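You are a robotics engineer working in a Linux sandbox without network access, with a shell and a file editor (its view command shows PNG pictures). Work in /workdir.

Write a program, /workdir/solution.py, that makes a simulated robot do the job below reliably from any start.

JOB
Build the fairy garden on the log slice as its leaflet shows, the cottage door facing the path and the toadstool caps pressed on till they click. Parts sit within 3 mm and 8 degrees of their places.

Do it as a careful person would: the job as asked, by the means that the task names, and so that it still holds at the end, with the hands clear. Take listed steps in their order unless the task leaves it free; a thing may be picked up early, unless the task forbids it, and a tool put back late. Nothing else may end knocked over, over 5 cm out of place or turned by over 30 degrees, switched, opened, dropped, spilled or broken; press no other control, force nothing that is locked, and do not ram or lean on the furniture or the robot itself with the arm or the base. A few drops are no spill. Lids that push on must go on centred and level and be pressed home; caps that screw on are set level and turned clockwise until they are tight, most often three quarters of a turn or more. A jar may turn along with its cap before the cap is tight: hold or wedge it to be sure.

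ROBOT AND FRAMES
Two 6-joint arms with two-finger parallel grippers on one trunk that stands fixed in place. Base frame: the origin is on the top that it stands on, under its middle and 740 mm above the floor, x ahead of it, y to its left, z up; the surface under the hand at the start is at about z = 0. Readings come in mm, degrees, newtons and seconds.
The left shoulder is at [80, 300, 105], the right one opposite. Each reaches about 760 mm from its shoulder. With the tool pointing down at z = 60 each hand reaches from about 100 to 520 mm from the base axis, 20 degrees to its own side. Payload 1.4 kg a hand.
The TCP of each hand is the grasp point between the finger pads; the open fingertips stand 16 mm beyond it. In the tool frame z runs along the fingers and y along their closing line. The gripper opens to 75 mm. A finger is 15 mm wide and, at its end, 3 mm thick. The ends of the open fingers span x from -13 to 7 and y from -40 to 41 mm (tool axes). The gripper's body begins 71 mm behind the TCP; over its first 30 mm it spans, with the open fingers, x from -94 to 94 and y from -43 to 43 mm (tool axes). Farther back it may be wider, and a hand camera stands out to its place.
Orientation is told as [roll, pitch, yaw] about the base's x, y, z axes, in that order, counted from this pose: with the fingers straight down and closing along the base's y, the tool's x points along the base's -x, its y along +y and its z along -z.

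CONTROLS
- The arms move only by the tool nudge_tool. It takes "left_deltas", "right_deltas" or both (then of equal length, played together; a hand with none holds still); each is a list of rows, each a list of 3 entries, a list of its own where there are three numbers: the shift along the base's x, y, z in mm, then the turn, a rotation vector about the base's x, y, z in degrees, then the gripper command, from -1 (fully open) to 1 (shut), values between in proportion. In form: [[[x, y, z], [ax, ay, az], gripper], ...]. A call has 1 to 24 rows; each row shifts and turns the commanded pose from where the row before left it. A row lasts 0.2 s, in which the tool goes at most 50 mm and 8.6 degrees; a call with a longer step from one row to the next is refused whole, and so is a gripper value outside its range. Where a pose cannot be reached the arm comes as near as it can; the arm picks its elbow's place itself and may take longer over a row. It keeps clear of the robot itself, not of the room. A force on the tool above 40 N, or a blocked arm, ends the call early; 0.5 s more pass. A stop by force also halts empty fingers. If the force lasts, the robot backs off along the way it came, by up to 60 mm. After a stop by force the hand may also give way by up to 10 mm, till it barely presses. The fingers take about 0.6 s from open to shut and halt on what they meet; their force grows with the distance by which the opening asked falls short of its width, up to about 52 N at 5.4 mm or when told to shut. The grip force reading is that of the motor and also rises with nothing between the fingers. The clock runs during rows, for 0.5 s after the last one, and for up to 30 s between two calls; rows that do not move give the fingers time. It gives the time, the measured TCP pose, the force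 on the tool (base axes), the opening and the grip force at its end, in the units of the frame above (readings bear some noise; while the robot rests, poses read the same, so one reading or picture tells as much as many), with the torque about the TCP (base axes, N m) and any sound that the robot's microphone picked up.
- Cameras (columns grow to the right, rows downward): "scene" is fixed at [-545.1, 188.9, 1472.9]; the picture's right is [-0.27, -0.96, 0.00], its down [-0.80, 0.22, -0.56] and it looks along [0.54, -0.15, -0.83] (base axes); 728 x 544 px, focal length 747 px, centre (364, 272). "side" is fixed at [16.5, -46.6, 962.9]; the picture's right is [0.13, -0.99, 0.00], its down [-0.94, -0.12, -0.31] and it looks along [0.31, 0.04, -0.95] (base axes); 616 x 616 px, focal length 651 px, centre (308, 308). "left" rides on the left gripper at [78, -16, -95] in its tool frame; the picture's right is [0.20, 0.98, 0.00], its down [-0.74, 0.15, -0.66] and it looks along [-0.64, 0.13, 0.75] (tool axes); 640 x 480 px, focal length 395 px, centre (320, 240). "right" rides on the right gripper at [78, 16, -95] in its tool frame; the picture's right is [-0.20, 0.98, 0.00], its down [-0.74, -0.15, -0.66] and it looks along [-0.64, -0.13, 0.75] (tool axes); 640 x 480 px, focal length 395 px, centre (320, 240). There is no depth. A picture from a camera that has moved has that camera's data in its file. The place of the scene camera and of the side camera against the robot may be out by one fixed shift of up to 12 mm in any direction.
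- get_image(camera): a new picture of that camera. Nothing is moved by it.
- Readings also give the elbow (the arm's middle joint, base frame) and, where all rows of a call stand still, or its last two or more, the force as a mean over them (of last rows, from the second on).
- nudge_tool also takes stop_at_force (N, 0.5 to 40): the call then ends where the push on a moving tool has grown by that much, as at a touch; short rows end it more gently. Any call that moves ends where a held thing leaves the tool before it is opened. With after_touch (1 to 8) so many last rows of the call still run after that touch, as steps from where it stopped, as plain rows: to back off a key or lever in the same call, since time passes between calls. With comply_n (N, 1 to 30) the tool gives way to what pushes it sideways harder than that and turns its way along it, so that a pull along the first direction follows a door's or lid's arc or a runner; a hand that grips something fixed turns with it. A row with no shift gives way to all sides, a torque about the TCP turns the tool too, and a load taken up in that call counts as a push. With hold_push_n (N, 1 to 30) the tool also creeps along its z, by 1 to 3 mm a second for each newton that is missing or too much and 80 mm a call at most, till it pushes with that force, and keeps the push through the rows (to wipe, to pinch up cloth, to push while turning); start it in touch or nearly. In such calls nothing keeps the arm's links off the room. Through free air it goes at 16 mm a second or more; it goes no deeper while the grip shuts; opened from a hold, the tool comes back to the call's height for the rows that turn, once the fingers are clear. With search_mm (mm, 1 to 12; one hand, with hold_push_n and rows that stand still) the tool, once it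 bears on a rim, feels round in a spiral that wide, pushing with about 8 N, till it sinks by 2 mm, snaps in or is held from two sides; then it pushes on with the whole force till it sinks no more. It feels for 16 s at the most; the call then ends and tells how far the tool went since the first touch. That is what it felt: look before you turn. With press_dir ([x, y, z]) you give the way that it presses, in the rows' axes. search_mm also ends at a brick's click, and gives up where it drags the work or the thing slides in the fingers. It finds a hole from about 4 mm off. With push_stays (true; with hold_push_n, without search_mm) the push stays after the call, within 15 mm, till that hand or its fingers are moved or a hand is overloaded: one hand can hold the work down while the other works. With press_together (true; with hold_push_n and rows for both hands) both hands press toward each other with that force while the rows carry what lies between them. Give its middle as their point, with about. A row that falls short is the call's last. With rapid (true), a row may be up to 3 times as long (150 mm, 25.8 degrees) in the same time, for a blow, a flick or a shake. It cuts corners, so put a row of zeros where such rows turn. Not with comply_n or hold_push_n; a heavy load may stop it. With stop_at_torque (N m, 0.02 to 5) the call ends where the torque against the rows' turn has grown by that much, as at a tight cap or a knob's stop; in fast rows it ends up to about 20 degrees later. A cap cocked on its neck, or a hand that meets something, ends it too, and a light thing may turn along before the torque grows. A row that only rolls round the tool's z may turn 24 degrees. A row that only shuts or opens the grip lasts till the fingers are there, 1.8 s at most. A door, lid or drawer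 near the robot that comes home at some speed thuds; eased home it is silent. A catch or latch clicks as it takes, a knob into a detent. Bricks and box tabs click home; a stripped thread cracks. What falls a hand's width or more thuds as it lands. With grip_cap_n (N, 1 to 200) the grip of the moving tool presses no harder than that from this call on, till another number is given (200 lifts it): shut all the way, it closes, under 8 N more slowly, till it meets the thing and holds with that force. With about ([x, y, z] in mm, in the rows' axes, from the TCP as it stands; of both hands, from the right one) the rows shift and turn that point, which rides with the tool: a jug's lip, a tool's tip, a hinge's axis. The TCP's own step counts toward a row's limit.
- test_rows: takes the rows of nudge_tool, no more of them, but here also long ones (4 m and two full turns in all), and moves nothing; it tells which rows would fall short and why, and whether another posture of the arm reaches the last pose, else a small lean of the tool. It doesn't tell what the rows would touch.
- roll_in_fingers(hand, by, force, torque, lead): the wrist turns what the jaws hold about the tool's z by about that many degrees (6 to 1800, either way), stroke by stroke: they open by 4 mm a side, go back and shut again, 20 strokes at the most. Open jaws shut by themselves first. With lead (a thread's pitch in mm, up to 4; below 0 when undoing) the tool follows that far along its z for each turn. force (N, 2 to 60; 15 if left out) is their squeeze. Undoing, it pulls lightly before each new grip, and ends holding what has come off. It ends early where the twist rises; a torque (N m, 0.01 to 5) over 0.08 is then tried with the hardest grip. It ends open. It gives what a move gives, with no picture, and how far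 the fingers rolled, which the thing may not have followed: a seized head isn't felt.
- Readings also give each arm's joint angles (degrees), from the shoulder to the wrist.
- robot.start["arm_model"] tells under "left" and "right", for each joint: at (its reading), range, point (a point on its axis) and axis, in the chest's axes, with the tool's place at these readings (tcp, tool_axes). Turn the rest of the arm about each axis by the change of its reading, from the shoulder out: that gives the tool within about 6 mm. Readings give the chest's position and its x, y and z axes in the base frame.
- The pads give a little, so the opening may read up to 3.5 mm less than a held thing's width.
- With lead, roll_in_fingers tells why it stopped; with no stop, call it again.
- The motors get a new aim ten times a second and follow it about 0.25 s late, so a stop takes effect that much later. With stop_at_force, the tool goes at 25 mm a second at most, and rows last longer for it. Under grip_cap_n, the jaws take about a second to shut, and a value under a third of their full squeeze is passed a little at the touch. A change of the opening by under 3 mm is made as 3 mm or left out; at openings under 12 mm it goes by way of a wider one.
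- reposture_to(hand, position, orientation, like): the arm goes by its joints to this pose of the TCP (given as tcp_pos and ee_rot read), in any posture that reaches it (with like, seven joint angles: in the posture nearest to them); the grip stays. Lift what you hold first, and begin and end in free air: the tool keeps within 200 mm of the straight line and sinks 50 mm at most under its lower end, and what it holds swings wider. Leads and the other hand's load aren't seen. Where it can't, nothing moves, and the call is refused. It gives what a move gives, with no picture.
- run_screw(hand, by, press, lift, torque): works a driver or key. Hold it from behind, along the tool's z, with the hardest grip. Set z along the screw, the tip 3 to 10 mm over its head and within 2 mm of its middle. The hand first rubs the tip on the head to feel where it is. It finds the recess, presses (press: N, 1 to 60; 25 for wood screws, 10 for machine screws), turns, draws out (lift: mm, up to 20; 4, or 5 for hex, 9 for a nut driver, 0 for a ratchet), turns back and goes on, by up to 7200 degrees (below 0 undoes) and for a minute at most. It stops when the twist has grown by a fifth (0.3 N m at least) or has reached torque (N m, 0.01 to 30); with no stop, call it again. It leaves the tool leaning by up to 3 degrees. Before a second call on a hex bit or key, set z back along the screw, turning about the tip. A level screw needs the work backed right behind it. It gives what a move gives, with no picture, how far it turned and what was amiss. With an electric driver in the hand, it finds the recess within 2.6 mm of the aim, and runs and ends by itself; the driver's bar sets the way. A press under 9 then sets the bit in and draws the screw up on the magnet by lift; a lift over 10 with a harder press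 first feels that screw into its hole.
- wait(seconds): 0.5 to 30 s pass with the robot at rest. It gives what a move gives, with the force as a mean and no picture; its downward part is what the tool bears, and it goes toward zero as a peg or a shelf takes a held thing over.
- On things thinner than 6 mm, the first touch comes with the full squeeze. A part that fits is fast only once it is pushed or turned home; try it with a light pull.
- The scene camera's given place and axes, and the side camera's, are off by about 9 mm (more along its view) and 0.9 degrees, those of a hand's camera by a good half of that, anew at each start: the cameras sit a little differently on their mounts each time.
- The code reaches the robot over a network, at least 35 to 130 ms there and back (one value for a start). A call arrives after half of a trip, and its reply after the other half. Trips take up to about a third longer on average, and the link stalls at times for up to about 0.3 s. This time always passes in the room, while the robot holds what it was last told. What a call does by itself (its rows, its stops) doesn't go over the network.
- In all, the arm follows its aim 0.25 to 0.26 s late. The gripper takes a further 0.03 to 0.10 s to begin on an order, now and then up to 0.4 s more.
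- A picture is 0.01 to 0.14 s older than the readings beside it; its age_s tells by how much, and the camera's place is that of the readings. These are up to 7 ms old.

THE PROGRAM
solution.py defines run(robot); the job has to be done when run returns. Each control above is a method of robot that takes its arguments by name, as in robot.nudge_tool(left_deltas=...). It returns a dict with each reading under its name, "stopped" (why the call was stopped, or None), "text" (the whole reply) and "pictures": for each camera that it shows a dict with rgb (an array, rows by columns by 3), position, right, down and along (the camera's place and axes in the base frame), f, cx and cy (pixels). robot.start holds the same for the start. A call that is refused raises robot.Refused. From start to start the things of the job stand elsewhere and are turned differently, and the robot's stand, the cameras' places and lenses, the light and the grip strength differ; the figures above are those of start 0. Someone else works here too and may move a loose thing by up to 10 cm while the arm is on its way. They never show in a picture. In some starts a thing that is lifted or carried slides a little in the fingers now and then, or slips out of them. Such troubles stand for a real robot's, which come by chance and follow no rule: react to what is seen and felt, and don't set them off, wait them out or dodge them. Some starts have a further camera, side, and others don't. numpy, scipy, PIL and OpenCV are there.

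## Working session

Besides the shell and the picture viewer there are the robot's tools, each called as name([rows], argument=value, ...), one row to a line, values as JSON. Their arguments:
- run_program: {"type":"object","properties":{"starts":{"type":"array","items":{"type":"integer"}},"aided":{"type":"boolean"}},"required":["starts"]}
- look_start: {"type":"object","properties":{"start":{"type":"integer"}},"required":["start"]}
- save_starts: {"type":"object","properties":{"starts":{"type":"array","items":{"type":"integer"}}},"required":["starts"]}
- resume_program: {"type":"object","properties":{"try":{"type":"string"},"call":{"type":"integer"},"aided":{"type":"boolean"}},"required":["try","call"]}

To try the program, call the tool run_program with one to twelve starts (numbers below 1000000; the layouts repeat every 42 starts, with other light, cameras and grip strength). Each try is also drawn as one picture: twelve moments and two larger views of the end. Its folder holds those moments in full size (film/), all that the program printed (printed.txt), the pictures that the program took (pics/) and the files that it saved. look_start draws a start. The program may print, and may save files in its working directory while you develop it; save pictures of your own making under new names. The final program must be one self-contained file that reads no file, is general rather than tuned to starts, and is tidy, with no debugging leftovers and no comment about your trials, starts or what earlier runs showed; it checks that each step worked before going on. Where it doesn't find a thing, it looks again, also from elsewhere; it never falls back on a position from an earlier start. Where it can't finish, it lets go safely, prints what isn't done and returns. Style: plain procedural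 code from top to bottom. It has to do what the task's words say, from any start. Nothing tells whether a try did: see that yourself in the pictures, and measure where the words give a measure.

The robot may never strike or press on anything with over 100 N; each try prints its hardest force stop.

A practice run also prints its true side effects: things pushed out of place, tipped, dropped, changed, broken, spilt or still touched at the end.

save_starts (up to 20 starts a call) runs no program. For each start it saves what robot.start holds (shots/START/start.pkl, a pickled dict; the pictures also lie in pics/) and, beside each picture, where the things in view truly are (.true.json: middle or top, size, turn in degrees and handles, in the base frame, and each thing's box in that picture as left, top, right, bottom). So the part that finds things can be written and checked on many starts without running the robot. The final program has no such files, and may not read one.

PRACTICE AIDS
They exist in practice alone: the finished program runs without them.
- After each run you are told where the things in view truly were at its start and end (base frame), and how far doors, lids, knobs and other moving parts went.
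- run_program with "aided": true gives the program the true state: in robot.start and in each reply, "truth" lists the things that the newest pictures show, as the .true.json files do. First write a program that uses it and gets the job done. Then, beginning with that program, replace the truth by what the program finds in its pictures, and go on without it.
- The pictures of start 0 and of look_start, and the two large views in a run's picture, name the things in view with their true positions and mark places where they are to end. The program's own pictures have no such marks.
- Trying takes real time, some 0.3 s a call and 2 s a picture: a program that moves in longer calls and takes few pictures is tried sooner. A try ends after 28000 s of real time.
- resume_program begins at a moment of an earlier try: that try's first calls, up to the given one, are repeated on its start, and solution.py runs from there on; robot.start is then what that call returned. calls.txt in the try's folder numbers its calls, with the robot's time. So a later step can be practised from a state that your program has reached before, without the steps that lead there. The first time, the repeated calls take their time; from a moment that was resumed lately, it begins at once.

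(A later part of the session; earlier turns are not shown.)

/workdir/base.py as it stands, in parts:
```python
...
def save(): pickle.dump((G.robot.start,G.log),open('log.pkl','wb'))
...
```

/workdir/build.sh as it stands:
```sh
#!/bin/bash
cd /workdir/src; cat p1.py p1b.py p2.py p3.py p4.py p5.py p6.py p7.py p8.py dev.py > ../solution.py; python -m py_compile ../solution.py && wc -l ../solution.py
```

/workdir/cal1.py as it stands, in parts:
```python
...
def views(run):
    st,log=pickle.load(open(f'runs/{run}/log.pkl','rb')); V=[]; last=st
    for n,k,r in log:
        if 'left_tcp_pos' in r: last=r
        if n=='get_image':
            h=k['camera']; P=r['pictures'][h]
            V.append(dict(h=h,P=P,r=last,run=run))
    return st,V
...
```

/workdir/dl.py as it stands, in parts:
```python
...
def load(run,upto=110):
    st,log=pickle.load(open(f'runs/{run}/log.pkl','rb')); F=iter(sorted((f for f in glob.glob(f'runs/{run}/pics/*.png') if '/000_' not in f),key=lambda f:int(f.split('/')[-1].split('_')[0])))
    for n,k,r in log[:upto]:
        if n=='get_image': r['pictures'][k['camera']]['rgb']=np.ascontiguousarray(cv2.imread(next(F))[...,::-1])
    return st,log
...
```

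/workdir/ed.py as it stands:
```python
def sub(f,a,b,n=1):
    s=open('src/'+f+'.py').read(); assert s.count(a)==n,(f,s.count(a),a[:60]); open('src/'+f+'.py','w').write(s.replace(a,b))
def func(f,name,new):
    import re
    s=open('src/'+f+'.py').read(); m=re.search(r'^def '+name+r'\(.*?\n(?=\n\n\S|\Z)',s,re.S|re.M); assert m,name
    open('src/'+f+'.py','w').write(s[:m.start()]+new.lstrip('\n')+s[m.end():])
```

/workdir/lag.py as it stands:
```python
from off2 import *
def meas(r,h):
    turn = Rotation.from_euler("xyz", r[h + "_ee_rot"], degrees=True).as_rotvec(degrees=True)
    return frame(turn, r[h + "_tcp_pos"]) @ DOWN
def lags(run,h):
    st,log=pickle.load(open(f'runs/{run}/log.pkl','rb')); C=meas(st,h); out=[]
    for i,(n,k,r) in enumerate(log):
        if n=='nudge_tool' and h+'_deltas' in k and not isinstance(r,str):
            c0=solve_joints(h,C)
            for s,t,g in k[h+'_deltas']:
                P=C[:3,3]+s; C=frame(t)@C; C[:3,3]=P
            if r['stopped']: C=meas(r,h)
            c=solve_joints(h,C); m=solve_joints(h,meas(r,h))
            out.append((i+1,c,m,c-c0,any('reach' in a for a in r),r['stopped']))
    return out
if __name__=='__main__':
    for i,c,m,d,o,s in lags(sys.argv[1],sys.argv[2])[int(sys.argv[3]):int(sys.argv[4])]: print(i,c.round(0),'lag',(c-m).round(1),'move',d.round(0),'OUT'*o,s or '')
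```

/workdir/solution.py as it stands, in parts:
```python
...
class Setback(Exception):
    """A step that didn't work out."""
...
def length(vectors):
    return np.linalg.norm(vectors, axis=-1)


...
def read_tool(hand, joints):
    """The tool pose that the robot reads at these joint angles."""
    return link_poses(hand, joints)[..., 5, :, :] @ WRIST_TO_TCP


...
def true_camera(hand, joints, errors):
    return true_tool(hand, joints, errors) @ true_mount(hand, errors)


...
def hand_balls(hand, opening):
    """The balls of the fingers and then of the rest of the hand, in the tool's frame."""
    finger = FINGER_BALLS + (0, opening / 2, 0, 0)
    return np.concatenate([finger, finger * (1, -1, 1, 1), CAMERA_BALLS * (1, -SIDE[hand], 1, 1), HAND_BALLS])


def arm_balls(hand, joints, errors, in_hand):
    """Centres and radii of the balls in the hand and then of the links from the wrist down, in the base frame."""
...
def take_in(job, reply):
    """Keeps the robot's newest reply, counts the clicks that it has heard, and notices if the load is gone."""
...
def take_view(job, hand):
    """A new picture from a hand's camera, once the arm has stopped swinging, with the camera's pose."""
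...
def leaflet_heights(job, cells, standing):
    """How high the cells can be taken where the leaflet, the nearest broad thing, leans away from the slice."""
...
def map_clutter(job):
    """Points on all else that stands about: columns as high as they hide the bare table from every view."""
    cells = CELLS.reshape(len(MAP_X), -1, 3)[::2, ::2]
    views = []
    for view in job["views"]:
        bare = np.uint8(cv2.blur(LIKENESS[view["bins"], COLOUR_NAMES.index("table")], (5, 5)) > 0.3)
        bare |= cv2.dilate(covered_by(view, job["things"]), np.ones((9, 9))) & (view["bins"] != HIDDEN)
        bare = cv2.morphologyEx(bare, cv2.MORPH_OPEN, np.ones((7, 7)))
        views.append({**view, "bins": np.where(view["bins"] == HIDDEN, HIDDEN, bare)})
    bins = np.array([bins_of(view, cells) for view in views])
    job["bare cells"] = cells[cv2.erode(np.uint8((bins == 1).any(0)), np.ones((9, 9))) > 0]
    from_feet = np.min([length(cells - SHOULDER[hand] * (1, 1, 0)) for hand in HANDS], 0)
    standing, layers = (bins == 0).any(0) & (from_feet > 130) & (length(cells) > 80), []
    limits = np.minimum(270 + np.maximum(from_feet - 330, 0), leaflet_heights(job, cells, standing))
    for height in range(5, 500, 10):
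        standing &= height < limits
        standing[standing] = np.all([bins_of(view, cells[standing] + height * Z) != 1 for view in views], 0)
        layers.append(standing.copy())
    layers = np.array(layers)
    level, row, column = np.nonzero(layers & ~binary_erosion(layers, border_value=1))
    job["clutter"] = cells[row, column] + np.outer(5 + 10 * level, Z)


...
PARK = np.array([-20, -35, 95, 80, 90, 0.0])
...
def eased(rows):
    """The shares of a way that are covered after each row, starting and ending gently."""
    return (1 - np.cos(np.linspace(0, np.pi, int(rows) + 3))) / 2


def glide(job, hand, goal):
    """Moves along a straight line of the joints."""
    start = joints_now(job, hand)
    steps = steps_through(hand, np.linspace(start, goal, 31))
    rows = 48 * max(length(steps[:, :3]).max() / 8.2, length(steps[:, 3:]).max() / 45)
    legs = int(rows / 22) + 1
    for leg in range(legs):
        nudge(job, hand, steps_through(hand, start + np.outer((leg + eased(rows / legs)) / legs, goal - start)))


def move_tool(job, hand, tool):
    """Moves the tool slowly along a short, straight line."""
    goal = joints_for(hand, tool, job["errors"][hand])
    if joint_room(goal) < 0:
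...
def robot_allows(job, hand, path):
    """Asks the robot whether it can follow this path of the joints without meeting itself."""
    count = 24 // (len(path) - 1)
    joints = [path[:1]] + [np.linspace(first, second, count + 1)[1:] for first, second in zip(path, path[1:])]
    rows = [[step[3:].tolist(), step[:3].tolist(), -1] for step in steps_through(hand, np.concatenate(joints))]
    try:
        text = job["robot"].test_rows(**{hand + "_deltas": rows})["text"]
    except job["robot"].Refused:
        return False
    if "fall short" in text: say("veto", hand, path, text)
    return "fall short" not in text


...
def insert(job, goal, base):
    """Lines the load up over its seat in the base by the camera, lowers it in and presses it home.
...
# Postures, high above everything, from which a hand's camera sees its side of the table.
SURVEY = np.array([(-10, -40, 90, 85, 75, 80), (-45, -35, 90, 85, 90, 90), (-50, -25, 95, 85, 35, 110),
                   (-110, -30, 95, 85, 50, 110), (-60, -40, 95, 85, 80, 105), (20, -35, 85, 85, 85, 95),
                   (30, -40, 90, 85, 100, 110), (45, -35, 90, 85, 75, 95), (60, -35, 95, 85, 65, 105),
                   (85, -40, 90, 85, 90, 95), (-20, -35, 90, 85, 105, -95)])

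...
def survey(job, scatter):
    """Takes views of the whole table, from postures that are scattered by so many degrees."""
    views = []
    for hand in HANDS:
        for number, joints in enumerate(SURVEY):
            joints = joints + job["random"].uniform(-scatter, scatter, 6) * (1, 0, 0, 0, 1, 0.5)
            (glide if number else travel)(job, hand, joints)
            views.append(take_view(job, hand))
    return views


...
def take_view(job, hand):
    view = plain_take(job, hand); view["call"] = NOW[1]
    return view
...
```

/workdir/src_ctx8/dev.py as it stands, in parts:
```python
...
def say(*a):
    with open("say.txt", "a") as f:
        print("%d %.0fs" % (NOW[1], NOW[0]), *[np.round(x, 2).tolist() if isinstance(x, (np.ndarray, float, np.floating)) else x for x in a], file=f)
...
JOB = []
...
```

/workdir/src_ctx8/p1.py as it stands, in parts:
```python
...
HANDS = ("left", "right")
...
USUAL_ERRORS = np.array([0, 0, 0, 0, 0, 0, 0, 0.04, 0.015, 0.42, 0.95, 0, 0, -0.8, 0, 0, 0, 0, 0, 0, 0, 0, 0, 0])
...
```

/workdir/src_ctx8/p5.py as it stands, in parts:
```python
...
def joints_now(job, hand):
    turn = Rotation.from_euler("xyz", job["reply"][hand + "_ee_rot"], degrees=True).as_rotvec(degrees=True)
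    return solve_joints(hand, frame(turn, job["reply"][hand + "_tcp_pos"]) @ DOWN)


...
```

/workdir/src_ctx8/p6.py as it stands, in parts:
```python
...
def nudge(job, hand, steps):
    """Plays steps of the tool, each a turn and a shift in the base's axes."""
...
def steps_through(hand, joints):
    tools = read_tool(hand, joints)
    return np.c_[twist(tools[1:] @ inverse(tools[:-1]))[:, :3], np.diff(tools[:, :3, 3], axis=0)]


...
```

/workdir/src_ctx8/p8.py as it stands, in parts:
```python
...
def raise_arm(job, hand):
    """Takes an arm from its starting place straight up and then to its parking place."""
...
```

```bash
cd /workdir && ls runs/019_start26 runs/019_start26/film && cat > lag2.py <<'E'
from lag import *
import glob
for d in sorted(glob.glob('runs/01[5-9]_start*')):
    run=d[5:]
    st,log=pickle.load(open(f'runs/{run}/log.pkl','rb'))
    for h in HANDS:
        n=0
        for i,c,m,mv,o,s in lags(run,h):
            if o: print(run,h,i,'OUT',c.round(0)); break
            r=log[i-1][2]
            if abs(c-m).max()>3 and meas(r,h)[2,3]>170:
                n+=1
                if n<5: print(run,h,i,c.round(0),'lag',(c-m).round(1),r[h+'_contact_force'],r[h+'_torque'])
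E
python lag2.py 2>&1 | head -80
```

```text
runs/019_start26:
calls.txt
film
film.png
fits.pkl
job.pkl
log.pkl
pics
printed.txt
say.txt
solution.py

runs/019_start26/film:
00_0s.png
01_27s.png
02_50s.png
03_72s.png
04_96s.png
05_118s.png
06_138s.png
07_170s.png
08_209s.png
09_260s.png
10_325s.png
11_382s.png
015_start1 right 289 OUT [ 92.  29.  86.  40.  73. -36.]
015_start3 right 104 OUT [-76. -12. 136.  74.  81.  28.]
Traceback (most recent call last):
  File "/workdir/lag2.py", line 5, in <module>
    st,log=pickle.load(open(f'runs/{run}/log.pkl','rb'))
                       ~~~~^^^^^^^^^^^^^^^^^^^^^^^^^^^^
FileNotFoundError: [Errno 2] No such file or directory: 'runs/016_start5/log.pkl'
```

```bash
cd /workdir && sed -i "s|    run=d\[5:\]|    run=d[5:]\n    if not os.path.exists(d+'/log.pkl'): continue|; s/^import glob/import glob,os/" lag2.py && python lag2.py 2>&1 | head -80; ls runs/019_start26/pics | head -20
```

```text
015_start1 right 289 OUT [ 92.  29.  86.  40.  73. -36.]
015_start3 right 104 OUT [-76. -12. 136.  74.  81.  28.]
017_start1 right 1324 [34. 26. 55. 80. 59. 95.] lag [ 0.4 -1.3  3.1 -2.3  0.   0.9] [0.0, -0.5, -0.4] [0.0, -0.01, 0.0]
017_start12 left 259 OUT [ 96. -35. 149.  41.  98.  15.]
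017_start15 right 787 [-18. -40.  90.  85.  82.  81.] lag [-3.   0.4  0.1  0.1 -3.  -0.6] [0.2, 0.7, -1.4] [0.0, -0.01, 0.0]
017_start15 right 816 [ 78. -40.  90.  86.  78.  94.] lag [-3.7 -0.6  0.5  0.4 -3.4 -1.5] [0.5, -0.8, -0.9] [0.03, -0.02, 0.01]
018_start13 left 406 OUT [  6. -23. 139.  77.  84.  31.]
018_start16 left 823 OUT [-36. -10. 146.  66.  75.  38.]
018_start41 left 1191 [ 83. -40.  90.  84.  92.  89.] lag [-3.2 -0.2 -0.2  0.6 -2.4 -2.1] [-1.5, -0.3, 0.7] [0.01, 0.04, 0.0]
018_start41 left 1503 [ 27. -40.  90.  84. 106. 106.] lag [-3.1 -0.1  0.4 -0.5 -2.1 -1.8] [-0.1, -0.4, 0.2] [0.0, 0.0, -0.02]
018_start41 left 1633 [ 21. -40.  90.  84. 102. 112.] lag [-4.4 -0.3  0.8 -0.8 -3.2 -2.8] [1.2, 0.2, -0.1] [0.06, 0.03, -0.02]
018_start41 left 1642 [ 84. -40.  91.  85.  79.  93.] lag [-3.  -0.6  0.6  0.4 -2.1 -2.2] [0.4, 0.3, -0.7] [-0.02, -0.01, -0.01]
018_start41 right 1101 [ 8. 57. 24. 83. 53. 72.] lag [ 0.2  1.  -1.4  3.8 -0.1  0.2] [-3.5, 0.0, -0.5] [-0.02, -0.2, 0.01]
019_start26 left 12 [-50. -25.  95.  85.  35. 110.] lag [-0.2  0.   0.  -0.5 -0.7  3.6] [-1.8, -0.4, -0.7] [0.12, -0.05, -0.06]
019_start26 left 15 [-109.  -31.   95.   84.   50.  115.] lag [-0.5 -0.2  0.3  0.2 -0.1 12.8] [-3.2, -1.1, -0.7] [0.27, 0.29, -0.34]
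019_start26 left 18 [-65. -41.  96.  86.  77. 115.] lag [ 0.1 -0.2  0.   0.2 -0.  12.9] [-3.4, 1.7, 1.9] [0.21, 0.21, -0.42]
019_start26 left 34 [ 60. -35.  95.  86.  65. 105.] lag [-0.6  0.   0.2  6.3 -0.4 -0.7] [0.8, -0.1, 0.5] [-0.19, -0.1, -0.02]
019_start26 left 37 OUT [ 96. -40.  90.  91.  98. 106.]
019_start35 left 410 OUT [-106.    9.  127.   73.   89.   -1.]
000_left.json
000_left.png
000_right.json
000_right.png
000_scene.json
000_scene.png
000_side.json
000_side.png
010_left.json
010_left.png
014_left.json
014_left.png
017_left.json
017_left.png
021_left.json
021_left.png
026_left.json
026_left.png
032_left.json
032_left.png
```

```bash
cd /workdir && python -c "
from PIL import Image
a=Image.open('runs/019_start26/film/01_27s.png'); b=Image.open('runs/019_start26/film/02_50s.png'); print(a.size)
c=Image.open('runs/019_start26/pics/017_left.png'); d=Image.open('runs/019_start26/pics/021_left.png')
W=a.size[0]+b.size[0]
m=Image.new('RGB',(max(W,1280),a.size[1]+480)); m.paste(a,(0,0)); m.paste(b,(a.size[0],0)); m.paste(c,(0,a.size[1])); m.paste(d,(640,a.size[1])); m.save('v/a.png')"; cat runs/019_start26/printed.txt
```

```text
(640, 400)
Setback: a move of the left hand ended early: out of reach
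Setback: a move of the left hand ended early: out of reach
Setback: the left arm found no free way
Setback: a move of the left hand ended early: out of reach
Setback: a move of the left hand ended early: out of reach
Setback: a move of the left hand ended early: out of reach
Not done: cottage, roof, pot, stem, stem, stem, cap, cap, cap, lantern, fence, fence, arch
```

View /workdir/v/a.png

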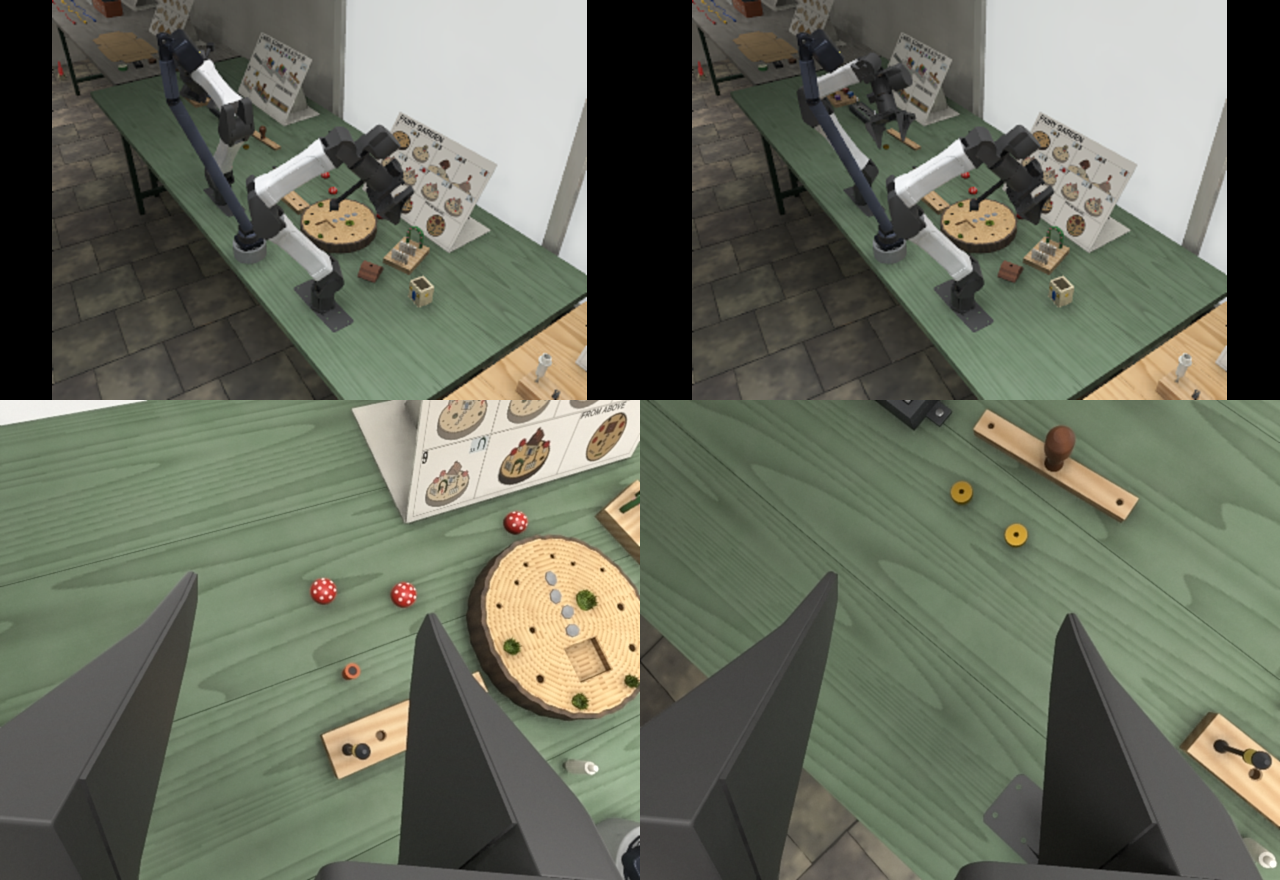

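```bash
cd /workdir && cat > src/x3.py <<'E'


def run(robot):
    job = {"robot": robot, "reply": robot.start, "clicks": 0, "errors": {hand: USUAL_ERRORS.copy() for hand in HANDS},
           "asked opening": {hand: 75 for hand in HANDS}, "load": None}
    JOB[:] = [job]
    for hand in HANDS:
        raise_arm(job, hand)
    h = "left"
    cmd = joints_now(job, h)
    def go(goal, show=True):
        nonlocal cmd
        goal = np.array(goal, float)
        n = int(abs(goal - cmd).max() / 5) + 3
        path = np.linspace(cmd, goal, n + 1)
        for k in range(0, n, 24):
            nudge(job, h, steps_through(h, path[k:k + 25]))
        cmd = goal
        say(goal, "lag", (goal - joints_now(job, h)).round(1), job["reply"][h + "_torque"], job["reply"][h + "_contact_force"])
    for j3, j4, j5 in ((96, 85, 77), (96, 80, 77), (85, 85, 77), (96, 85, 50), (96, 80, 50), (96, 75, 50)):
        for j6 in (80, 95, 100, 105, 110, 115):
            go((-65, -41, j3, j4, j5, j6))
    go((-65, -41, 95, 70, 65, 80))
    for j6 in (105, 95, 80):
        for j4 in (70, 76, 80, 83, 86):
            go((60, -35, 95, j4, 65, j6))
E
cd src && cat p1.py p1b.py p2.py p3.py p4.py p5.py p6.py p7.py p8.py x3.py dev.py > ../solution.py && python -m py_compile ../solution.py
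```

```text
(no output)
```

run_program(starts=[26])

```text
start 26: the program ran to its end; ended at 99 s after 57 calls; force stops 0; side effects: none; picture: runs/020_start26/film.png
truly, at the start (base frame, mm): log slice middle [290.0, -58.0, 23.0], turned 89.0 degrees; fairy cottage middle [291.0, -437.0, 30.0], turned -97.0 degrees; cottage roof middle [241.0, -284.0, 19.0], turned -153.0 degrees; chimney pot middle [328.0, 234.0, 17.0], turned 83.0 degrees; toy lantern middle [249.0, 269.0, 49.0], turned -90.0 degrees; toadstool stem middle [125.0, 12.0, 24.0], turned -51.0 degrees; toadstool stem middle [190.0, 184.0, 24.0], turned 9.0 degrees; toadstool stem middle [149.0, 148.0, 24.0], turned -40.0 degrees; picket fence middle [336.0, -300.0, 31.0], turned -71.0 degrees; picket fence middle [377.0, -286.0, 31.0], turned -71.0 degrees; rose arch middle [419.0, -272.0, 50.0], turned -71.0 degrees; toadstool cap middle [447.0, -83.0, 10.0], turned -92.0 degrees; toadstool cap middle [436.0, 223.0, 10.0], turned -13.0 degrees; toadstool cap middle [399.0, 124.0, 10.0], turned 16.0 degrees; fence holder middle [377.0, -286.0, 10.0], turned -71.0 degrees; peg holder middle [249.0, 185.0, 10.0], turned -90.0 degrees
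truly, at the end (base frame, mm): log slice middle [290.0, -58.0, 23.0], turned 89.0 degrees; fairy cottage middle [291.0, -437.0, 30.0], turned -97.0 degrees; cottage roof middle [241.0, -284.0, 19.0], turned -153.0 degrees; chimney pot middle [328.0, 234.0, 17.0], turned 83.0 degrees; toy lantern middle [249.0, 269.0, 49.0], turned -90.0 degrees; toadstool stem middle [125.0, 12.0, 24.0], turned -51.0 degrees; toadstool stem middle [190.0, 184.0, 24.0], turned 9.0 degrees; toadstool stem middle [149.0, 148.0, 24.0], turned -40.0 degrees; picket fence middle [336.0, -300.0, 31.0], turned -71.0 degrees; picket fence middle [377.0, -286.0, 31.0], turned -71.0 degrees; rose arch middle [419.0, -272.0, 50.0], turned -71.0 degrees; toadstool cap middle [447.0, -83.0, 10.0], turned -92.0 degrees; toadstool cap middle [436.0, 223.0, 10.0], turned -13.0 degrees; toadstool cap middle [399.0, 124.0, 10.0], turned 16.0 degrees; fence holder middle [377.0, -286.0, 10.0], turned -71.0 degrees; peg holder middle [249.0, 185.0, 10.0], turned -90.0 degrees
```

```bash
cd /workdir && cat runs/020_start26/say.txt
```

```text
5 14s [-65.0, -41.0, 96.0, 85.0, 77.0, 80.0] lag [-2.7, -0.4, 0.5, 0.5, -2.2, -2.0] [0.01, -0.04, -0.01] [0.2, 0.5, -1.3]
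6 16s [-65.0, -41.0, 96.0, 85.0, 77.0, 95.0] lag [-1.7, -0.4, 0.4, 0.3, -1.4, -1.0] [-0.01, 0.03, -0.02] [0.3, -0.4, 0.4]
7 17s [-65.0, -41.0, 96.0, 85.0, 77.0, 100.0] lag [-2.8, -0.4, 0.3, 0.3, -2.3, -2.0] [-0.07, 0.01, -0.05] [-1.0, 0.3, -0.5]
8 18s [-65.0, -41.0, 96.0, 85.0, 77.0, 105.0] lag [-1.4, -0.8, 0.8, -0.1, -1.4, 3.1] [0.06, 0.08, -0.1] [-0.8, 0.4, -1.0]
9 20s [-65.0, -41.0, 96.0, 85.0, 77.0, 110.0] lag [-2.9, -0.6, 0.6, 0.2, -2.2, 7.4] [0.14, 0.21, -0.35] [-2.5, 2.3, 0.4]
10 21s [-65.0, -41.0, 96.0, 85.0, 77.0, 115.0] lag [-1.6, -0.8, 0.8, -0.2, -1.5, 12.6] [0.28, 0.26, -0.4] [-2.3, 1.6, -0.4]
11 24s [-65.0, -41.0, 96.0, 80.0, 77.0, 80.0] lag [-2.0, -0.3, 0.6, 0.0, -2.0, -1.8] [-0.07, 0.04, -0.03] [-1.0, -0.2, -0.5]
12 26s [-65.0, -41.0, 96.0, 80.0, 77.0, 95.0] lag [-1.3, -0.6, 0.6, 0.1, -1.2, -0.9] [-0.01, 0.0, -0.02] [0.1, 1.6, -0.4]
13 27s [-65.0, -41.0, 96.0, 80.0, 77.0, 100.0] lag [-0.5, -0.8, 0.9, -0.2, -0.7, -0.4] [0.04, 0.01, 0.01] [0.6, -0.6, -0.3]
14 28s [-65.0, -41.0, 96.0, 80.0, 77.0, 105.0] lag [-1.5, -0.6, 0.7, -0.2, -1.6, 1.5] [0.07, 0.06, -0.08] [-1.4, -0.3, -0.3]
15 30s [-65.0, -41.0, 96.0, 80.0, 77.0, 110.0] lag [-1.6, -0.7, 0.7, -0.1, -1.5, 6.3] [0.16, 0.09, -0.18] [0.4, -1.3, -2.2]
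16 31s [-65.0, -41.0, 96.0, 80.0, 77.0, 115.0] lag [-1.7, -0.7, 0.6, -0.1, -1.7, 11.0] [0.28, 0.24, -0.34] [-4.0, 0.3, -0.9]
17 34s [-65.0, -41.0, 85.0, 85.0, 77.0, 80.0] lag [-2.1, -0.6, 0.4, 0.2, -1.5, -1.8] [-0.04, 0.01, -0.03] [-1.2, 0.9, 0.0]
18 36s [-65.0, -41.0, 85.0, 85.0, 77.0, 95.0] lag [-3.1, -0.8, 0.8, 0.1, -2.9, -2.1] [0.05, -0.03, 0.04] [0.7, -0.9, -1.0]
19 37s [-65.0, -41.0, 85.0, 85.0, 77.0, 100.0] lag [-3.3, -0.6, 0.5, 0.4, -3.1, 1.5] [0.11, 0.1, -0.11] [-0.5, 0.1, -1.4]
20 38s [-65.0, -41.0, 85.0, 85.0, 77.0, 105.0] lag [-3.9, -0.4, 0.4, 0.5, -3.4, 6.0] [0.14, 0.2, -0.23] [-1.0, 0.6, 0.2]
21 40s [-65.0, -41.0, 85.0, 85.0, 77.0, 110.0] lag [-3.1, -0.5, 0.7, 0.2, -2.9, 11.5] [0.29, 0.33, -0.32] [-1.4, 0.8, -0.4]
22 41s [-65.0, -41.0, 85.0, 85.0, 77.0, 115.0] lag [-4.1, -0.5, 0.4, 0.6, -3.7, 15.5] [0.38, 0.46, -0.41] [-1.7, 1.9, 0.5]
23 44s [-65.0, -41.0, 96.0, 85.0, 50.0, 80.0] lag [-2.2, -0.3, 0.7, 0.1, -2.3, -2.2] [0.03, 0.01, 0.02] [0.3, 0.8, 1.6]
24 46s [-65.0, -41.0, 96.0, 85.0, 50.0, 95.0] lag [-1.2, -0.3, 0.1, 0.9, -1.3, -1.1] [-0.01, 0.02, 0.0] [-0.6, 0.0, -0.7]
25 47s [-65.0, -41.0, 96.0, 85.0, 50.0, 100.0] lag [-0.6, -0.6, 0.7, 0.0, -0.7, 1.6] [0.07, 0.01, -0.05] [-0.6, -0.4, 0.4]
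26 48s [-65.0, -41.0, 96.0, 85.0, 50.0, 105.0] lag [-1.8, -0.4, 0.5, 0.8, -1.6, 5.5] [0.22, 0.06, -0.14] [-0.9, 0.3, -0.6]
27 50s [-65.0, -41.0, 96.0, 85.0, 50.0, 110.0] lag [-1.3, -0.5, 0.6, 0.3, -1.5, 10.7] [0.41, 0.07, -0.26] [-3.1, 0.3, -0.8]
28 51s [-65.0, -41.0, 96.0, 85.0, 50.0, 115.0] lag [-1.3, -0.8, 0.8, 0.4, -1.1, 15.3] [0.5, 0.12, -0.4] [-4.6, 2.9, 0.7]
29 54s [-65.0, -41.0, 96.0, 80.0, 50.0, 80.0] lag [-0.6, -0.3, 0.5, 0.3, -0.9, -1.0] [0.03, 0.01, 0.04] [-0.2, -0.3, 1.1]
30 56s [-65.0, -41.0, 96.0, 80.0, 50.0, 95.0] lag [-0.4, -0.4, 0.4, 0.2, -0.6, -0.1] [0.02, -0.01, 0.01] [-0.2, 0.6, 0.4]
31 57s [-65.0, -41.0, 96.0, 80.0, 50.0, 100.0] lag [-1.0, -0.6, 0.7, 0.2, -1.2, -0.8] [-0.01, 0.01, -0.03] [0.7, 0.3, -0.3]
32 58s [-65.0, -41.0, 96.0, 80.0, 50.0, 105.0] lag [-1.1, -0.6, 0.8, 0.4, -1.0, 3.9] [0.16, 0.06, -0.09] [-0.2, 0.7, -0.3]
33 60s [-65.0, -41.0, 96.0, 80.0, 50.0, 110.0] lag [-0.8, -0.7, 1.0, -0.1, -0.9, 8.8] [0.33, 0.07, -0.23] [-1.8, 1.8, 0.8]
34 61s [-65.0, -41.0, 96.0, 80.0, 50.0, 115.0] lag [-1.0, -0.8, 1.1, 0.0, -1.1, 13.6] [0.45, 0.14, -0.3] [-2.6, 1.1, 0.1]
35 64s [-65.0, -41.0, 96.0, 75.0, 50.0, 80.0] lag [-1.7, -0.3, 0.5, 0.9, -1.7, -1.9] [-0.05, -0.03, -0.01] [-0.9, 0.2, 0.5]
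36 66s [-65.0, -41.0, 96.0, 75.0, 50.0, 95.0] lag [-1.4, -0.5, 0.6, 0.3, -1.5, -0.9] [0.05, -0.01, 0.0] [0.8, 0.0, -0.6]
37 67s [-65.0, -41.0, 96.0, 75.0, 50.0, 100.0] lag [-1.0, -0.5, 0.7, 0.3, -1.3, -0.7] [0.0, 0.01, 0.01] [-0.2, -0.2, 0.2]
38 68s [-65.0, -41.0, 96.0, 75.0, 50.0, 105.0] lag [-1.5, -0.6, 0.8, 0.4, -1.7, 2.1] [0.12, 0.03, -0.09] [-0.5, -0.1, -0.2]
39 70s [-65.0, -41.0, 96.0, 75.0, 50.0, 110.0] lag [-1.0, -0.4, 0.5, 0.3, -1.1, 7.1] [0.25, 0.05, -0.2] [-2.2, 1.2, -1.0]
40 71s [-65.0, -41.0, 96.0, 75.0, 50.0, 115.0] lag [-0.7, -0.6, 1.0, -0.1, -1.1, 11.9] [0.42, 0.12, -0.31] [-3.7, 2.2, 0.4]
41 74s [-65.0, -41.0, 95.0, 70.0, 65.0, 80.0] lag [-1.1, -0.6, 0.6, 0.2, -1.4, -1.2] [0.0, -0.02, -0.01] [0.3, 0.1, 0.2]
43 81s [60.0, -35.0, 95.0, 70.0, 65.0, 105.0] lag [0.6, -0.5, 1.3, -1.0, -0.1, 0.3] [0.0, -0.02, -0.03] [0.0, 0.4, -1.0]
44 82s [60.0, -35.0, 95.0, 76.0, 65.0, 105.0] lag [0.4, -0.2, 0.8, -0.9, 0.0, 0.0] [-0.08, -0.03, -0.04] [1.6, 0.1, -2.2]
45 83s [60.0, -35.0, 95.0, 80.0, 65.0, 105.0] lag [0.7, -0.0, 0.6, 0.0, 0.2, 0.2] [-0.03, -0.04, 0.09] [-1.4, -1.3, -0.9]
46 84s [60.0, -35.0, 95.0, 83.0, 65.0, 105.0] lag [0.5, -0.1, 0.6, 3.1, -0.0, 0.1] [-0.11, -0.07, -0.01] [-0.6, 0.1, -0.4]
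47 86s [60.0, -35.0, 95.0, 86.0, 65.0, 105.0] lag [1.0, -0.2, 0.9, 6.0, 0.5, 0.8] [-0.23, -0.14, -0.02] [0.6, -0.7, -0.6]
48 87s [60.0, -35.0, 95.0, 70.0, 65.0, 95.0] lag [0.3, -0.2, 0.8, -1.1, -0.7, 0.2] [0.03, 0.0, -0.03] [-0.2, 1.0, -1.1]
49 89s [60.0, -35.0, 95.0, 76.0, 65.0, 95.0] lag [0.1, 0.0, 0.7, -0.6, -0.3, -0.2] [0.01, 0.0, -0.01] [0.8, -0.2, 0.0]
50 90s [60.0, -35.0, 95.0, 80.0, 65.0, 95.0] lag [0.6, 0.1, 0.3, -0.1, 0.2, -0.1] [-0.03, -0.02, 0.02] [-0.2, -0.4, -1.0]
51 91s [60.0, -35.0, 95.0, 83.0, 65.0, 95.0] lag [0.1, 0.2, 0.4, 3.1, -0.4, -0.4] [-0.1, -0.05, -0.01] [-0.4, -0.2, 0.9]
52 92s [60.0, -35.0, 95.0, 86.0, 65.0, 95.0] lag [0.5, -0.1, 0.6, 5.9, -0.0, 0.2] [-0.24, -0.14, 0.0] [-0.4, -0.7, -0.1]
53 94s [60.0, -35.0, 95.0, 70.0, 65.0, 80.0] lag [1.0, 0.2, 0.4, -0.9, -0.1, 0.4] [0.01, -0.03, 0.01] [0.5, 0.3, 2.1]
54 95s [60.0, -35.0, 95.0, 76.0, 65.0, 80.0] lag [0.8, 0.1, 0.5, -0.7, 0.2, 0.2] [0.0, 0.0, -0.03] [0.1, -0.1, -0.1]
55 97s [60.0, -35.0, 95.0, 80.0, 65.0, 80.0] lag [0.4, 0.0, 0.5, -0.1, -0.1, 0.0] [-0.01, 0.02, 0.0] [-0.2, 0.2, 0.4]
56 98s [60.0, -35.0, 95.0, 83.0, 65.0, 80.0] lag [0.7, 0.2, 0.3, 3.1, 0.1, 0.1] [-0.1, -0.08, 0.02] [-1.7, -0.7, -0.5]
57 99s [60.0, -35.0, 95.0, 86.0, 65.0, 80.0] lag [0.6, -0.1, 0.4, 5.9, 0.1, 0.2] [-0.23, -0.14, 0.03] [-0.6, -2.1, -2.2]
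57 99s cpu 0.87
```

```bash
cd /workdir && python - <<'E'
from ed import *
func('p6','nudge','''
def nudge(job, hand, steps, exact=True):
    """Plays steps of the tool, each a turn and a shift in the base's axes."""
    grip = float(np.clip(1 - job["asked opening"][hand] / 37.5, -1, 1))
    rows = [[step[3:].tolist(), step[:3].tolist(), grip] for step in np.asarray(steps, float)]
    try:
        reply = job["robot"].nudge_tool(**{hand + "_deltas": rows})
    except job["robot"].Refused as refusal:
        raise Setback(f"a move was refused: {refusal}")
    take_in(job, reply)
    if reply["stopped"] or exact and any("out of reach" in key for key in reply):
        raise Setback(f"a move of the {hand} hand ended early: {reply['stopped'] or 'out of reach'}")
''')
func('p6','glide','''
def glide(job, hand, goal):
    """Moves along a straight line of the joints. A joint may truly be at its end a few degrees before it reads so."""
    start = joints_now(job, hand)
    steps = steps_through(hand, np.linspace(start, goal, 31))
    rows = 48 * max(length(steps[:, :3]).max() / 8.2, length(steps[:, 3:]).max() / 45)
    legs = int(rows / 22) + 1
    for leg in range(legs):
        line = start + np.outer((leg + eased(rows / legs)) / legs, goal - start)
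        nudge(job, hand, steps_through(hand, line), exact=False)
        if length((read_tool(hand, line[-1]) - read_tool(hand, joints_now(job, hand)))[:3, 3]) > 50:
            raise Setback(f"the {hand} hand didn't get where it was sent")
''')
sub('p6','''    return "fall short" not in text
''','''    return "fall short" not in text or "at its end" in text
''')
sub('p8','''SURVEY = np.array([(-10, -40, 90, 85, 75, 80), (-45, -35, 90, 85, 90, 90), (-50, -25, 95, 85, 35, 110),
                   (-110, -30, 95, 85, 50, 110), (-60, -40, 95, 85, 80, 105), (20, -35, 85, 85, 85, 95),
                   (30, -40, 90, 85, 100, 110), (45, -35, 90, 85, 75, 95), (60, -35, 95, 85, 65, 105),
                   (85, -40, 90, 85, 90, 95), (-20, -35, 90, 85, 105, -95)])''',
'''SURVEY = np.array([(-10, -38, 91, 82, 75, 80), (-45, -33, 91, 82, 90, 90), (-50, -23, 96, 82, 35, 105),
                   (-110, -28, 96, 82, 50, 105), (-60, -38, 96, 82, 80, 102), (20, -33, 86, 82, 85, 95),
                   (30, -38, 91, 82, 100, 105), (45, -33, 91, 82, 75, 95), (60, -33, 96, 82, 65, 102),
                   (85, -38, 91, 82, 90, 95), (-20, -33, 91, 82, 105, -95)])''')
sub('p8','''            views.append(take_view(job, hand))
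    return views''','''            views.append(take_view(job, hand))
        glide(job, hand, PARK)
    return views''')
sub('p5','''    limits = np.minimum(270 + np.maximum(from_feet - 330, 0), leaflet_heights(job, cells, standing))
''','''    limits = np.where(cells[..., 0] < 0, 60, 270 + np.maximum(from_feet - 330, 0))
    limits = np.minimum(limits, leaflet_heights(job, cells, standing))
''')
E
./build.sh; cat off2.py | head -60; cat t8.py; python - <<'E'
import sys; sys.path.insert(0,'/workdir')
from solution import *
old=np.array([(-10, -40, 90, 85, 75, 80), (-45, -35, 90, 85, 90, 90), (-50, -25, 95, 85, 35, 110),
                   (-110, -30, 95, 85, 50, 110), (-60, -40, 95, 85, 80, 105), (20, -35, 85, 85, 85, 95),
                   (30, -40, 90, 85, 100, 110), (45, -35, 90, 85, 75, 95), (60, -35, 95, 85, 65, 105),
                   (85, -40, 90, 85, 90, 95), (-20, -35, 90, 85, 105, -95)])
for S in (old,SURVEY):
    c,r=arm_balls('left',S.astype(float),USUAL_ERRORS,hand_balls('left',75))
    n=len(hand_balls('left',75))
    print((c[:,:n,2]-r[:n]).min(1).round(), true_camera('left',S.astype(float),USUAL_ERRORS)[:,2,3].round())
E
```

```text
1898 ../solution.py
import time,sys,os,copy
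os.environ['OPENBLAS_NUM_THREADS']='1'
for f in('p1','p1b','p2','p3','p4','p5','p6','p7','p8'):
    if os.path.exists(f'src/{f}.py'): exec(compile(open(f'src/{f}.py').read(),f'src/{f}.py','exec'))
cv2.setNumThreads(1)
np.set_printoptions(suppress=True,linewidth=200,precision=2)
from dl import *; from mont import mont
VERB=True
def say(*a):
    if VERB: print(*[np.round(x, 2).tolist() if isinstance(x, (np.ndarray, float, np.floating)) else x for x in a])
class One:
    def get_image(s,camera): return s.r
    def wait(s,seconds): return s.job['reply']
    def test_rows(s,**k): return {'text':'every row is in reach'}
def survey_job(run):
    st,log=load(run); R=One(); job=R.job=dict(robot=R,reply=st,errors={h:USUAL_ERRORS.copy() for h in HANDS},views=[],landmarks=[],things=[],sightings=[],load=None,shunned={h:[] for h in HANDS},clicks=0,focus=None,clutter=np.zeros((0,3)),random=np.random.default_rng(0)); job['usual errors']={h:USUAL_ERRORS.copy() for h in HANDS}
    for n,k,r in log:
        if n=='get_image':
            R.r=r; take_view(job,k['camera'])
            if len(job['views'])==22: break
        elif 'left_tcp_pos' in r: job['reply']=r
    for h in HANDS: find_mount(job,h)
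    adjust(job)
    for v in job['views']: hide_robot(job,v)
    return job
def compare(job,run):
    T=truth0(run); A=[];Bq=[];out=[]; used=set()
    for t in job['things']:
        c=[(length(np.array(u['centre'][:2])-middle_of(t)[:2]),i) for i,u in enumerate(T) if KIND[u['name']]==t['kind']]
        if c and min(c)[0]<30: used.add(min(c)[1]); A.append((t,T[min(c)[1]]))
        else: out.append('FALSE %s %s'%(t['kind'],middle_of(t).round()))
    out+=['MISS %s %s'%(u['name'],u['centre']) for i,u in enumerate(T) if i not in used]
    if len(A)>2:
        a=np.array([middle_of(t)[:2] for t,u in A])@[1,1j]; b=np.array([u['centre'][:2] for t,u in A])@[1,1j]; r=((b-b.mean())*np.conj(a-a.mean())).sum(); r/=abs(r); e=abs((a-a.mean())*r-(b-b.mean()))
        for (t,u),x in zip(A,e):
            tilt=angle_between(t['pose'][:3,2],Z); per=KINDS[t['kind']][1]; dy=(twist(t['pose'])[2]+np.degrees(np.angle(r))-u['yaw']+per/2)%per-per/2
            if abs(tilt-u['tilt'])>10 or (per>15 and abs(dy)>4) or x>4 or abs(middle_of(t)[2]-u['centre'][2])>5: out.append('OFF %s d%.1f tilt %d/%d dyaw %d z %d'%(t['kind'],x,tilt,u['tilt'],dy,middle_of(t)[2]))
        out.insert(0,'gauge %.1f %.2f err %.1f/%.1f'%(abs(a.mean()-b.mean()),np.degrees(np.angle(r)),np.median(e),e.max()))
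    return out
def draw(job,v,things=None):
    im=v['smooth'].copy(); im[v['bins']==HIDDEN]//=2
    for t in things or job['things']:
        if view_worth(v,t['kind'],t['pose'])>0:
            for u in visible_edges(v,SHAPES[t['kind']],inverse(v['camera'])@t['pose'],scene_for(job,v,t))[1]: im[int(round(u[1])),int(round(u[0]))]=(0,255,255)
    return im
def topmap(job):
    im=np.zeros((len(MAP_X)//2+1,len(MAP_Y)//2+1,3),np.uint8)
    ix=lambda P:(np.clip(((P[:,0]-MAP_X[0])/10+.5).astype(int),0,len(im)-1),np.clip(((P[:,1]-MAP_Y[0])/10+.5).astype(int),0,im.shape[1]-1))
    im[ix(job['bare cells'])]=(0,60,0)
    C=job['clutter']; C=C[np.argsort(C[:,2])]; im[ix(C)]=cv2.applyColorMap(np.uint8(np.clip(30+C[:,2]*.6,0,255))[:,None],cv2.COLORMAP_JET)[:,0,::-1]
    for t in job['things']: im[ix(carry(t['pose'],SHAPES[t['kind']]['skin']))]=255
    im[ix(np.array([SHOULDER['left'],SHOULDER['right'],(0,0,0)]))]=(255,0,255)
    return cv2.resize(im[::-1,::-1],None,fx=3,fy=3,interpolation=0)
if __name__=='__main__':
    VERB=len(sys.argv)==2
    for s in sys.argv[1:]:
        t0=time.time(); run='011_start'+s; job=survey_job(run)
        search(job,COUNTS); t1=time.time(); map_clutter(job)
        print(s,'%.0fs %.1fs'%(t1-t0,time.time()-t1),len(job['sightings']),len(job['clutter']),np.percentile(length(misfits_of(job)),[50,90]).round(1),compare(job,run),flush=True)
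        job['robot']=None; pickle.dump(job,open(f'v/job{s}.pkl','wb'))
from off2 import *
job=pickle.load(open('runs/019_start35/job.pkl','rb')); job['shunned']={h:[] for h in HANDS}
t=[t for t in job['things'] if t['kind']=='cap' and middle_of(t)[1]>400][0]
ob=obstacles_for(job,t); hand='left'; ih=hand_balls(hand,46)
names=['fA']*len(FINGER_BALLS)+['fB']*len(FINGER_BALLS)+['cam']*5+['hand']*16+['link']*30
print(middle_of(t))
for hold in holds_for('cap',[t['pose']]):
    if abs(twist(hold['skew'])).max()>0: continue
    tools=turns_of('cap',t['pose'])@hold['hold']
    lean=np.degrees(np.arcsin(-tools[0,2,0]))
    if round(lean)%9: continue
    J=joints_for(hand,shifted(np.outer((0,14,HOVER),Z))[:,None]@tools,job['errors'][hand]); room=joint_room(J).min(0)
    out=[]
    for i in np.flatnonzero(room>2):
        g=gaps_to_things(job,hand,J[:,i],ih,ob)[2].min(0)[:-3]; o=gaps_to_robot(hand,J[:,i],ih)[...,:-3].min(0)
        out.append('%d/%d:%s%.0f,%s%.0f'%(J[0,i,4],J[0,i,5],names[g.argmin()],g.min(),names[o.argmin()],o.min()))
    print(round(lean),out)
C=job['clutter']; m=length(C[:,:2]-middle_of(t)[:2])<200; print(m.sum(),C[m].max(0) if m.any() else 0,[(k['kind'],middle_of(k).round()) for k in job['things'] if length(middle_of(k)-middle_of(t))<250])
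[308. 290. 312. 305. 291. 321. 308. 304. 298. 302. 305.] [428. 411. 486. 468. 433. 448. 435. 441. 446. 424. 422.]
[305. 286. 302. 297. 287. 318. 303. 300. 292. 299. 301.] [426. 407. 478. 460. 426. 445. 425. 437. 439. 421. 418.]
```

```bash
cd /workdir && grep -n "arch" runs/019_start37/say.txt | cut -c1-220 | tail -40; echo; grep -n "======\|SETBACK" runs/019_start83/say.txt | tail -20 | cut -c1-200
```

```text
28:80 116s arch [(0.51, 468.0, -441.0), (0.09, 427.0, -437.0), (0.07, 371.0, -157.0), (0.02, 377.0, -435.0)]
29:80 116s confirm arch [465.42, -440.02, 49.5] 0.3 [0.27, 0.25, 0.28, 0.3, 0.46, 0.33]
52:80 116s found [('slice', [284.0, -161.0, 27.0]), ('fence holder', [419.0, -440.0, 10.0]), ('peg holder', [262.0, 143.0, 10.0]), ('cottage', [153.0, -348.0, 30.0]), ('roof', [221.0, -474.0, 19.0]), ('fence', [376.0, -4
70:117 213s stock arch 0.42 [(0.51, 0.72)]
535:675 924s ====== arch (0, -88, 27, 0)
538:684 938s observe arch 0.46 0.76 0.97 366 [0.08, 0.03, -0.28, 0.56, -0.63, -0.66]
539:687 941s observe arch 0.51 0.79 0.96 381 [0.19, 0.13, -0.29, 0.28, -0.13, -0.66]
540:689 944s gripped arch 52 51.0 [0.34, -0.04, -0.21, -1.65, -0.24, -1.63]
542:692 947s load arch 0.78 411 [-0.03, 0.12, 0.05, 0.18, -0.4, -0.46] 51.0
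544:695 949s SETBACK the arch slipped out of the fingers
549:711 974s arch [(0.14, 379.0, -436.0), (0.12, 417.0, -439.0), (0.11, 465.0, -443.0), (0.0, 371.0, -160.0)]
550:711 974s arch [(0.6, 430.0, -437.0), (0.59, 428.0, -436.0), (0.14, 504.0, -292.0), (0.13, 254.0, -305.0), (0.12, 280.0, -355.0), (0.08, 499.0, -595.0)]
552:711 974s confirm arch [387.52, -435.85, 25.0] 0.51 [0.59, 0.44, 0.57]
553:711 974s ====== arch (0, -88, 27, 0)
554:711 974s SETBACK the arch can neither be gripped nor pushed where it is
558:726 1020s stock arch 0.44 [(0.45, 0.98), (0.46, 1.0), (0.46, 0.99)]
560:726 1020s ====== arch (0, -88, 27, 0)
561:726 1020s SETBACK the arch can neither be gripped nor pushed where it is
571:747 1078s stock arch 0.36 [(0.39, 1.0), (0.29, 0.99), (0.43, 1.0)]
573:747 1078s ====== arch (0, -88, 27, 0)
574:747 1078s SETBACK the arch can neither be gripped nor pushed where it is
580:763 1132s stock arch 0.45 [(0.5, 1.0), (0.51, 0.95), (0.42, 1.0)]
582:763 1132s ====== arch (0, -88, 27, 0)
583:763 1132s SETBACK the arch can neither be gripped nor pushed where it is
587:778 1177s stock arch 0.47 [(0.51, 1.0), (0.5, 0.99), (0.45, 1.0)]
589:778 1177s ====== arch (0, -88, 27, 0)
590:778 1177s SETBACK the arch can neither be gripped nor pushed where it is

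310:381 531s ====== cap (-84, 6, 66, 0)
332:404 558s ====== cap (76, 52, 66, 0)
341:419 578s ====== cap (76, 52, 66, 0)
375:452 613s ====== lantern (56, -6, 27, 0)
384:470 640s ====== lantern (56, -6, 27, 0)
414:497 670s ====== fence (-66, -59, 27, -28)
422:513 688s ====== fence (-66, -59, 27, -28)
448:535 712s ====== fence (66, -59, 27, 28)
456:550 735s ====== fence (66, -59, 27, 28)
572:643 833s SETBACK the fence didn't go into its seat
585:661 860s ====== fence (66, -59, 27, 28)
693:750 954s SETBACK the fence didn't go into its seat
705:767 981s ====== fence (66, -59, 27, 28)
845:881 1094s SETBACK the fence didn't go into its seat
858:899 1123s ====== fence (66, -59, 27, 28)
859:899 1123s SETBACK the fence can't be put there as it is held
873:919 1158s ====== fence (66, -59, 27, 28)
874:919 1158s SETBACK the fence can't be put there as it is held
888:939 1189s ====== fence (66, -59, 27, 28)
889:939 1189s SETBACK the fence can't be put there as it is held
```

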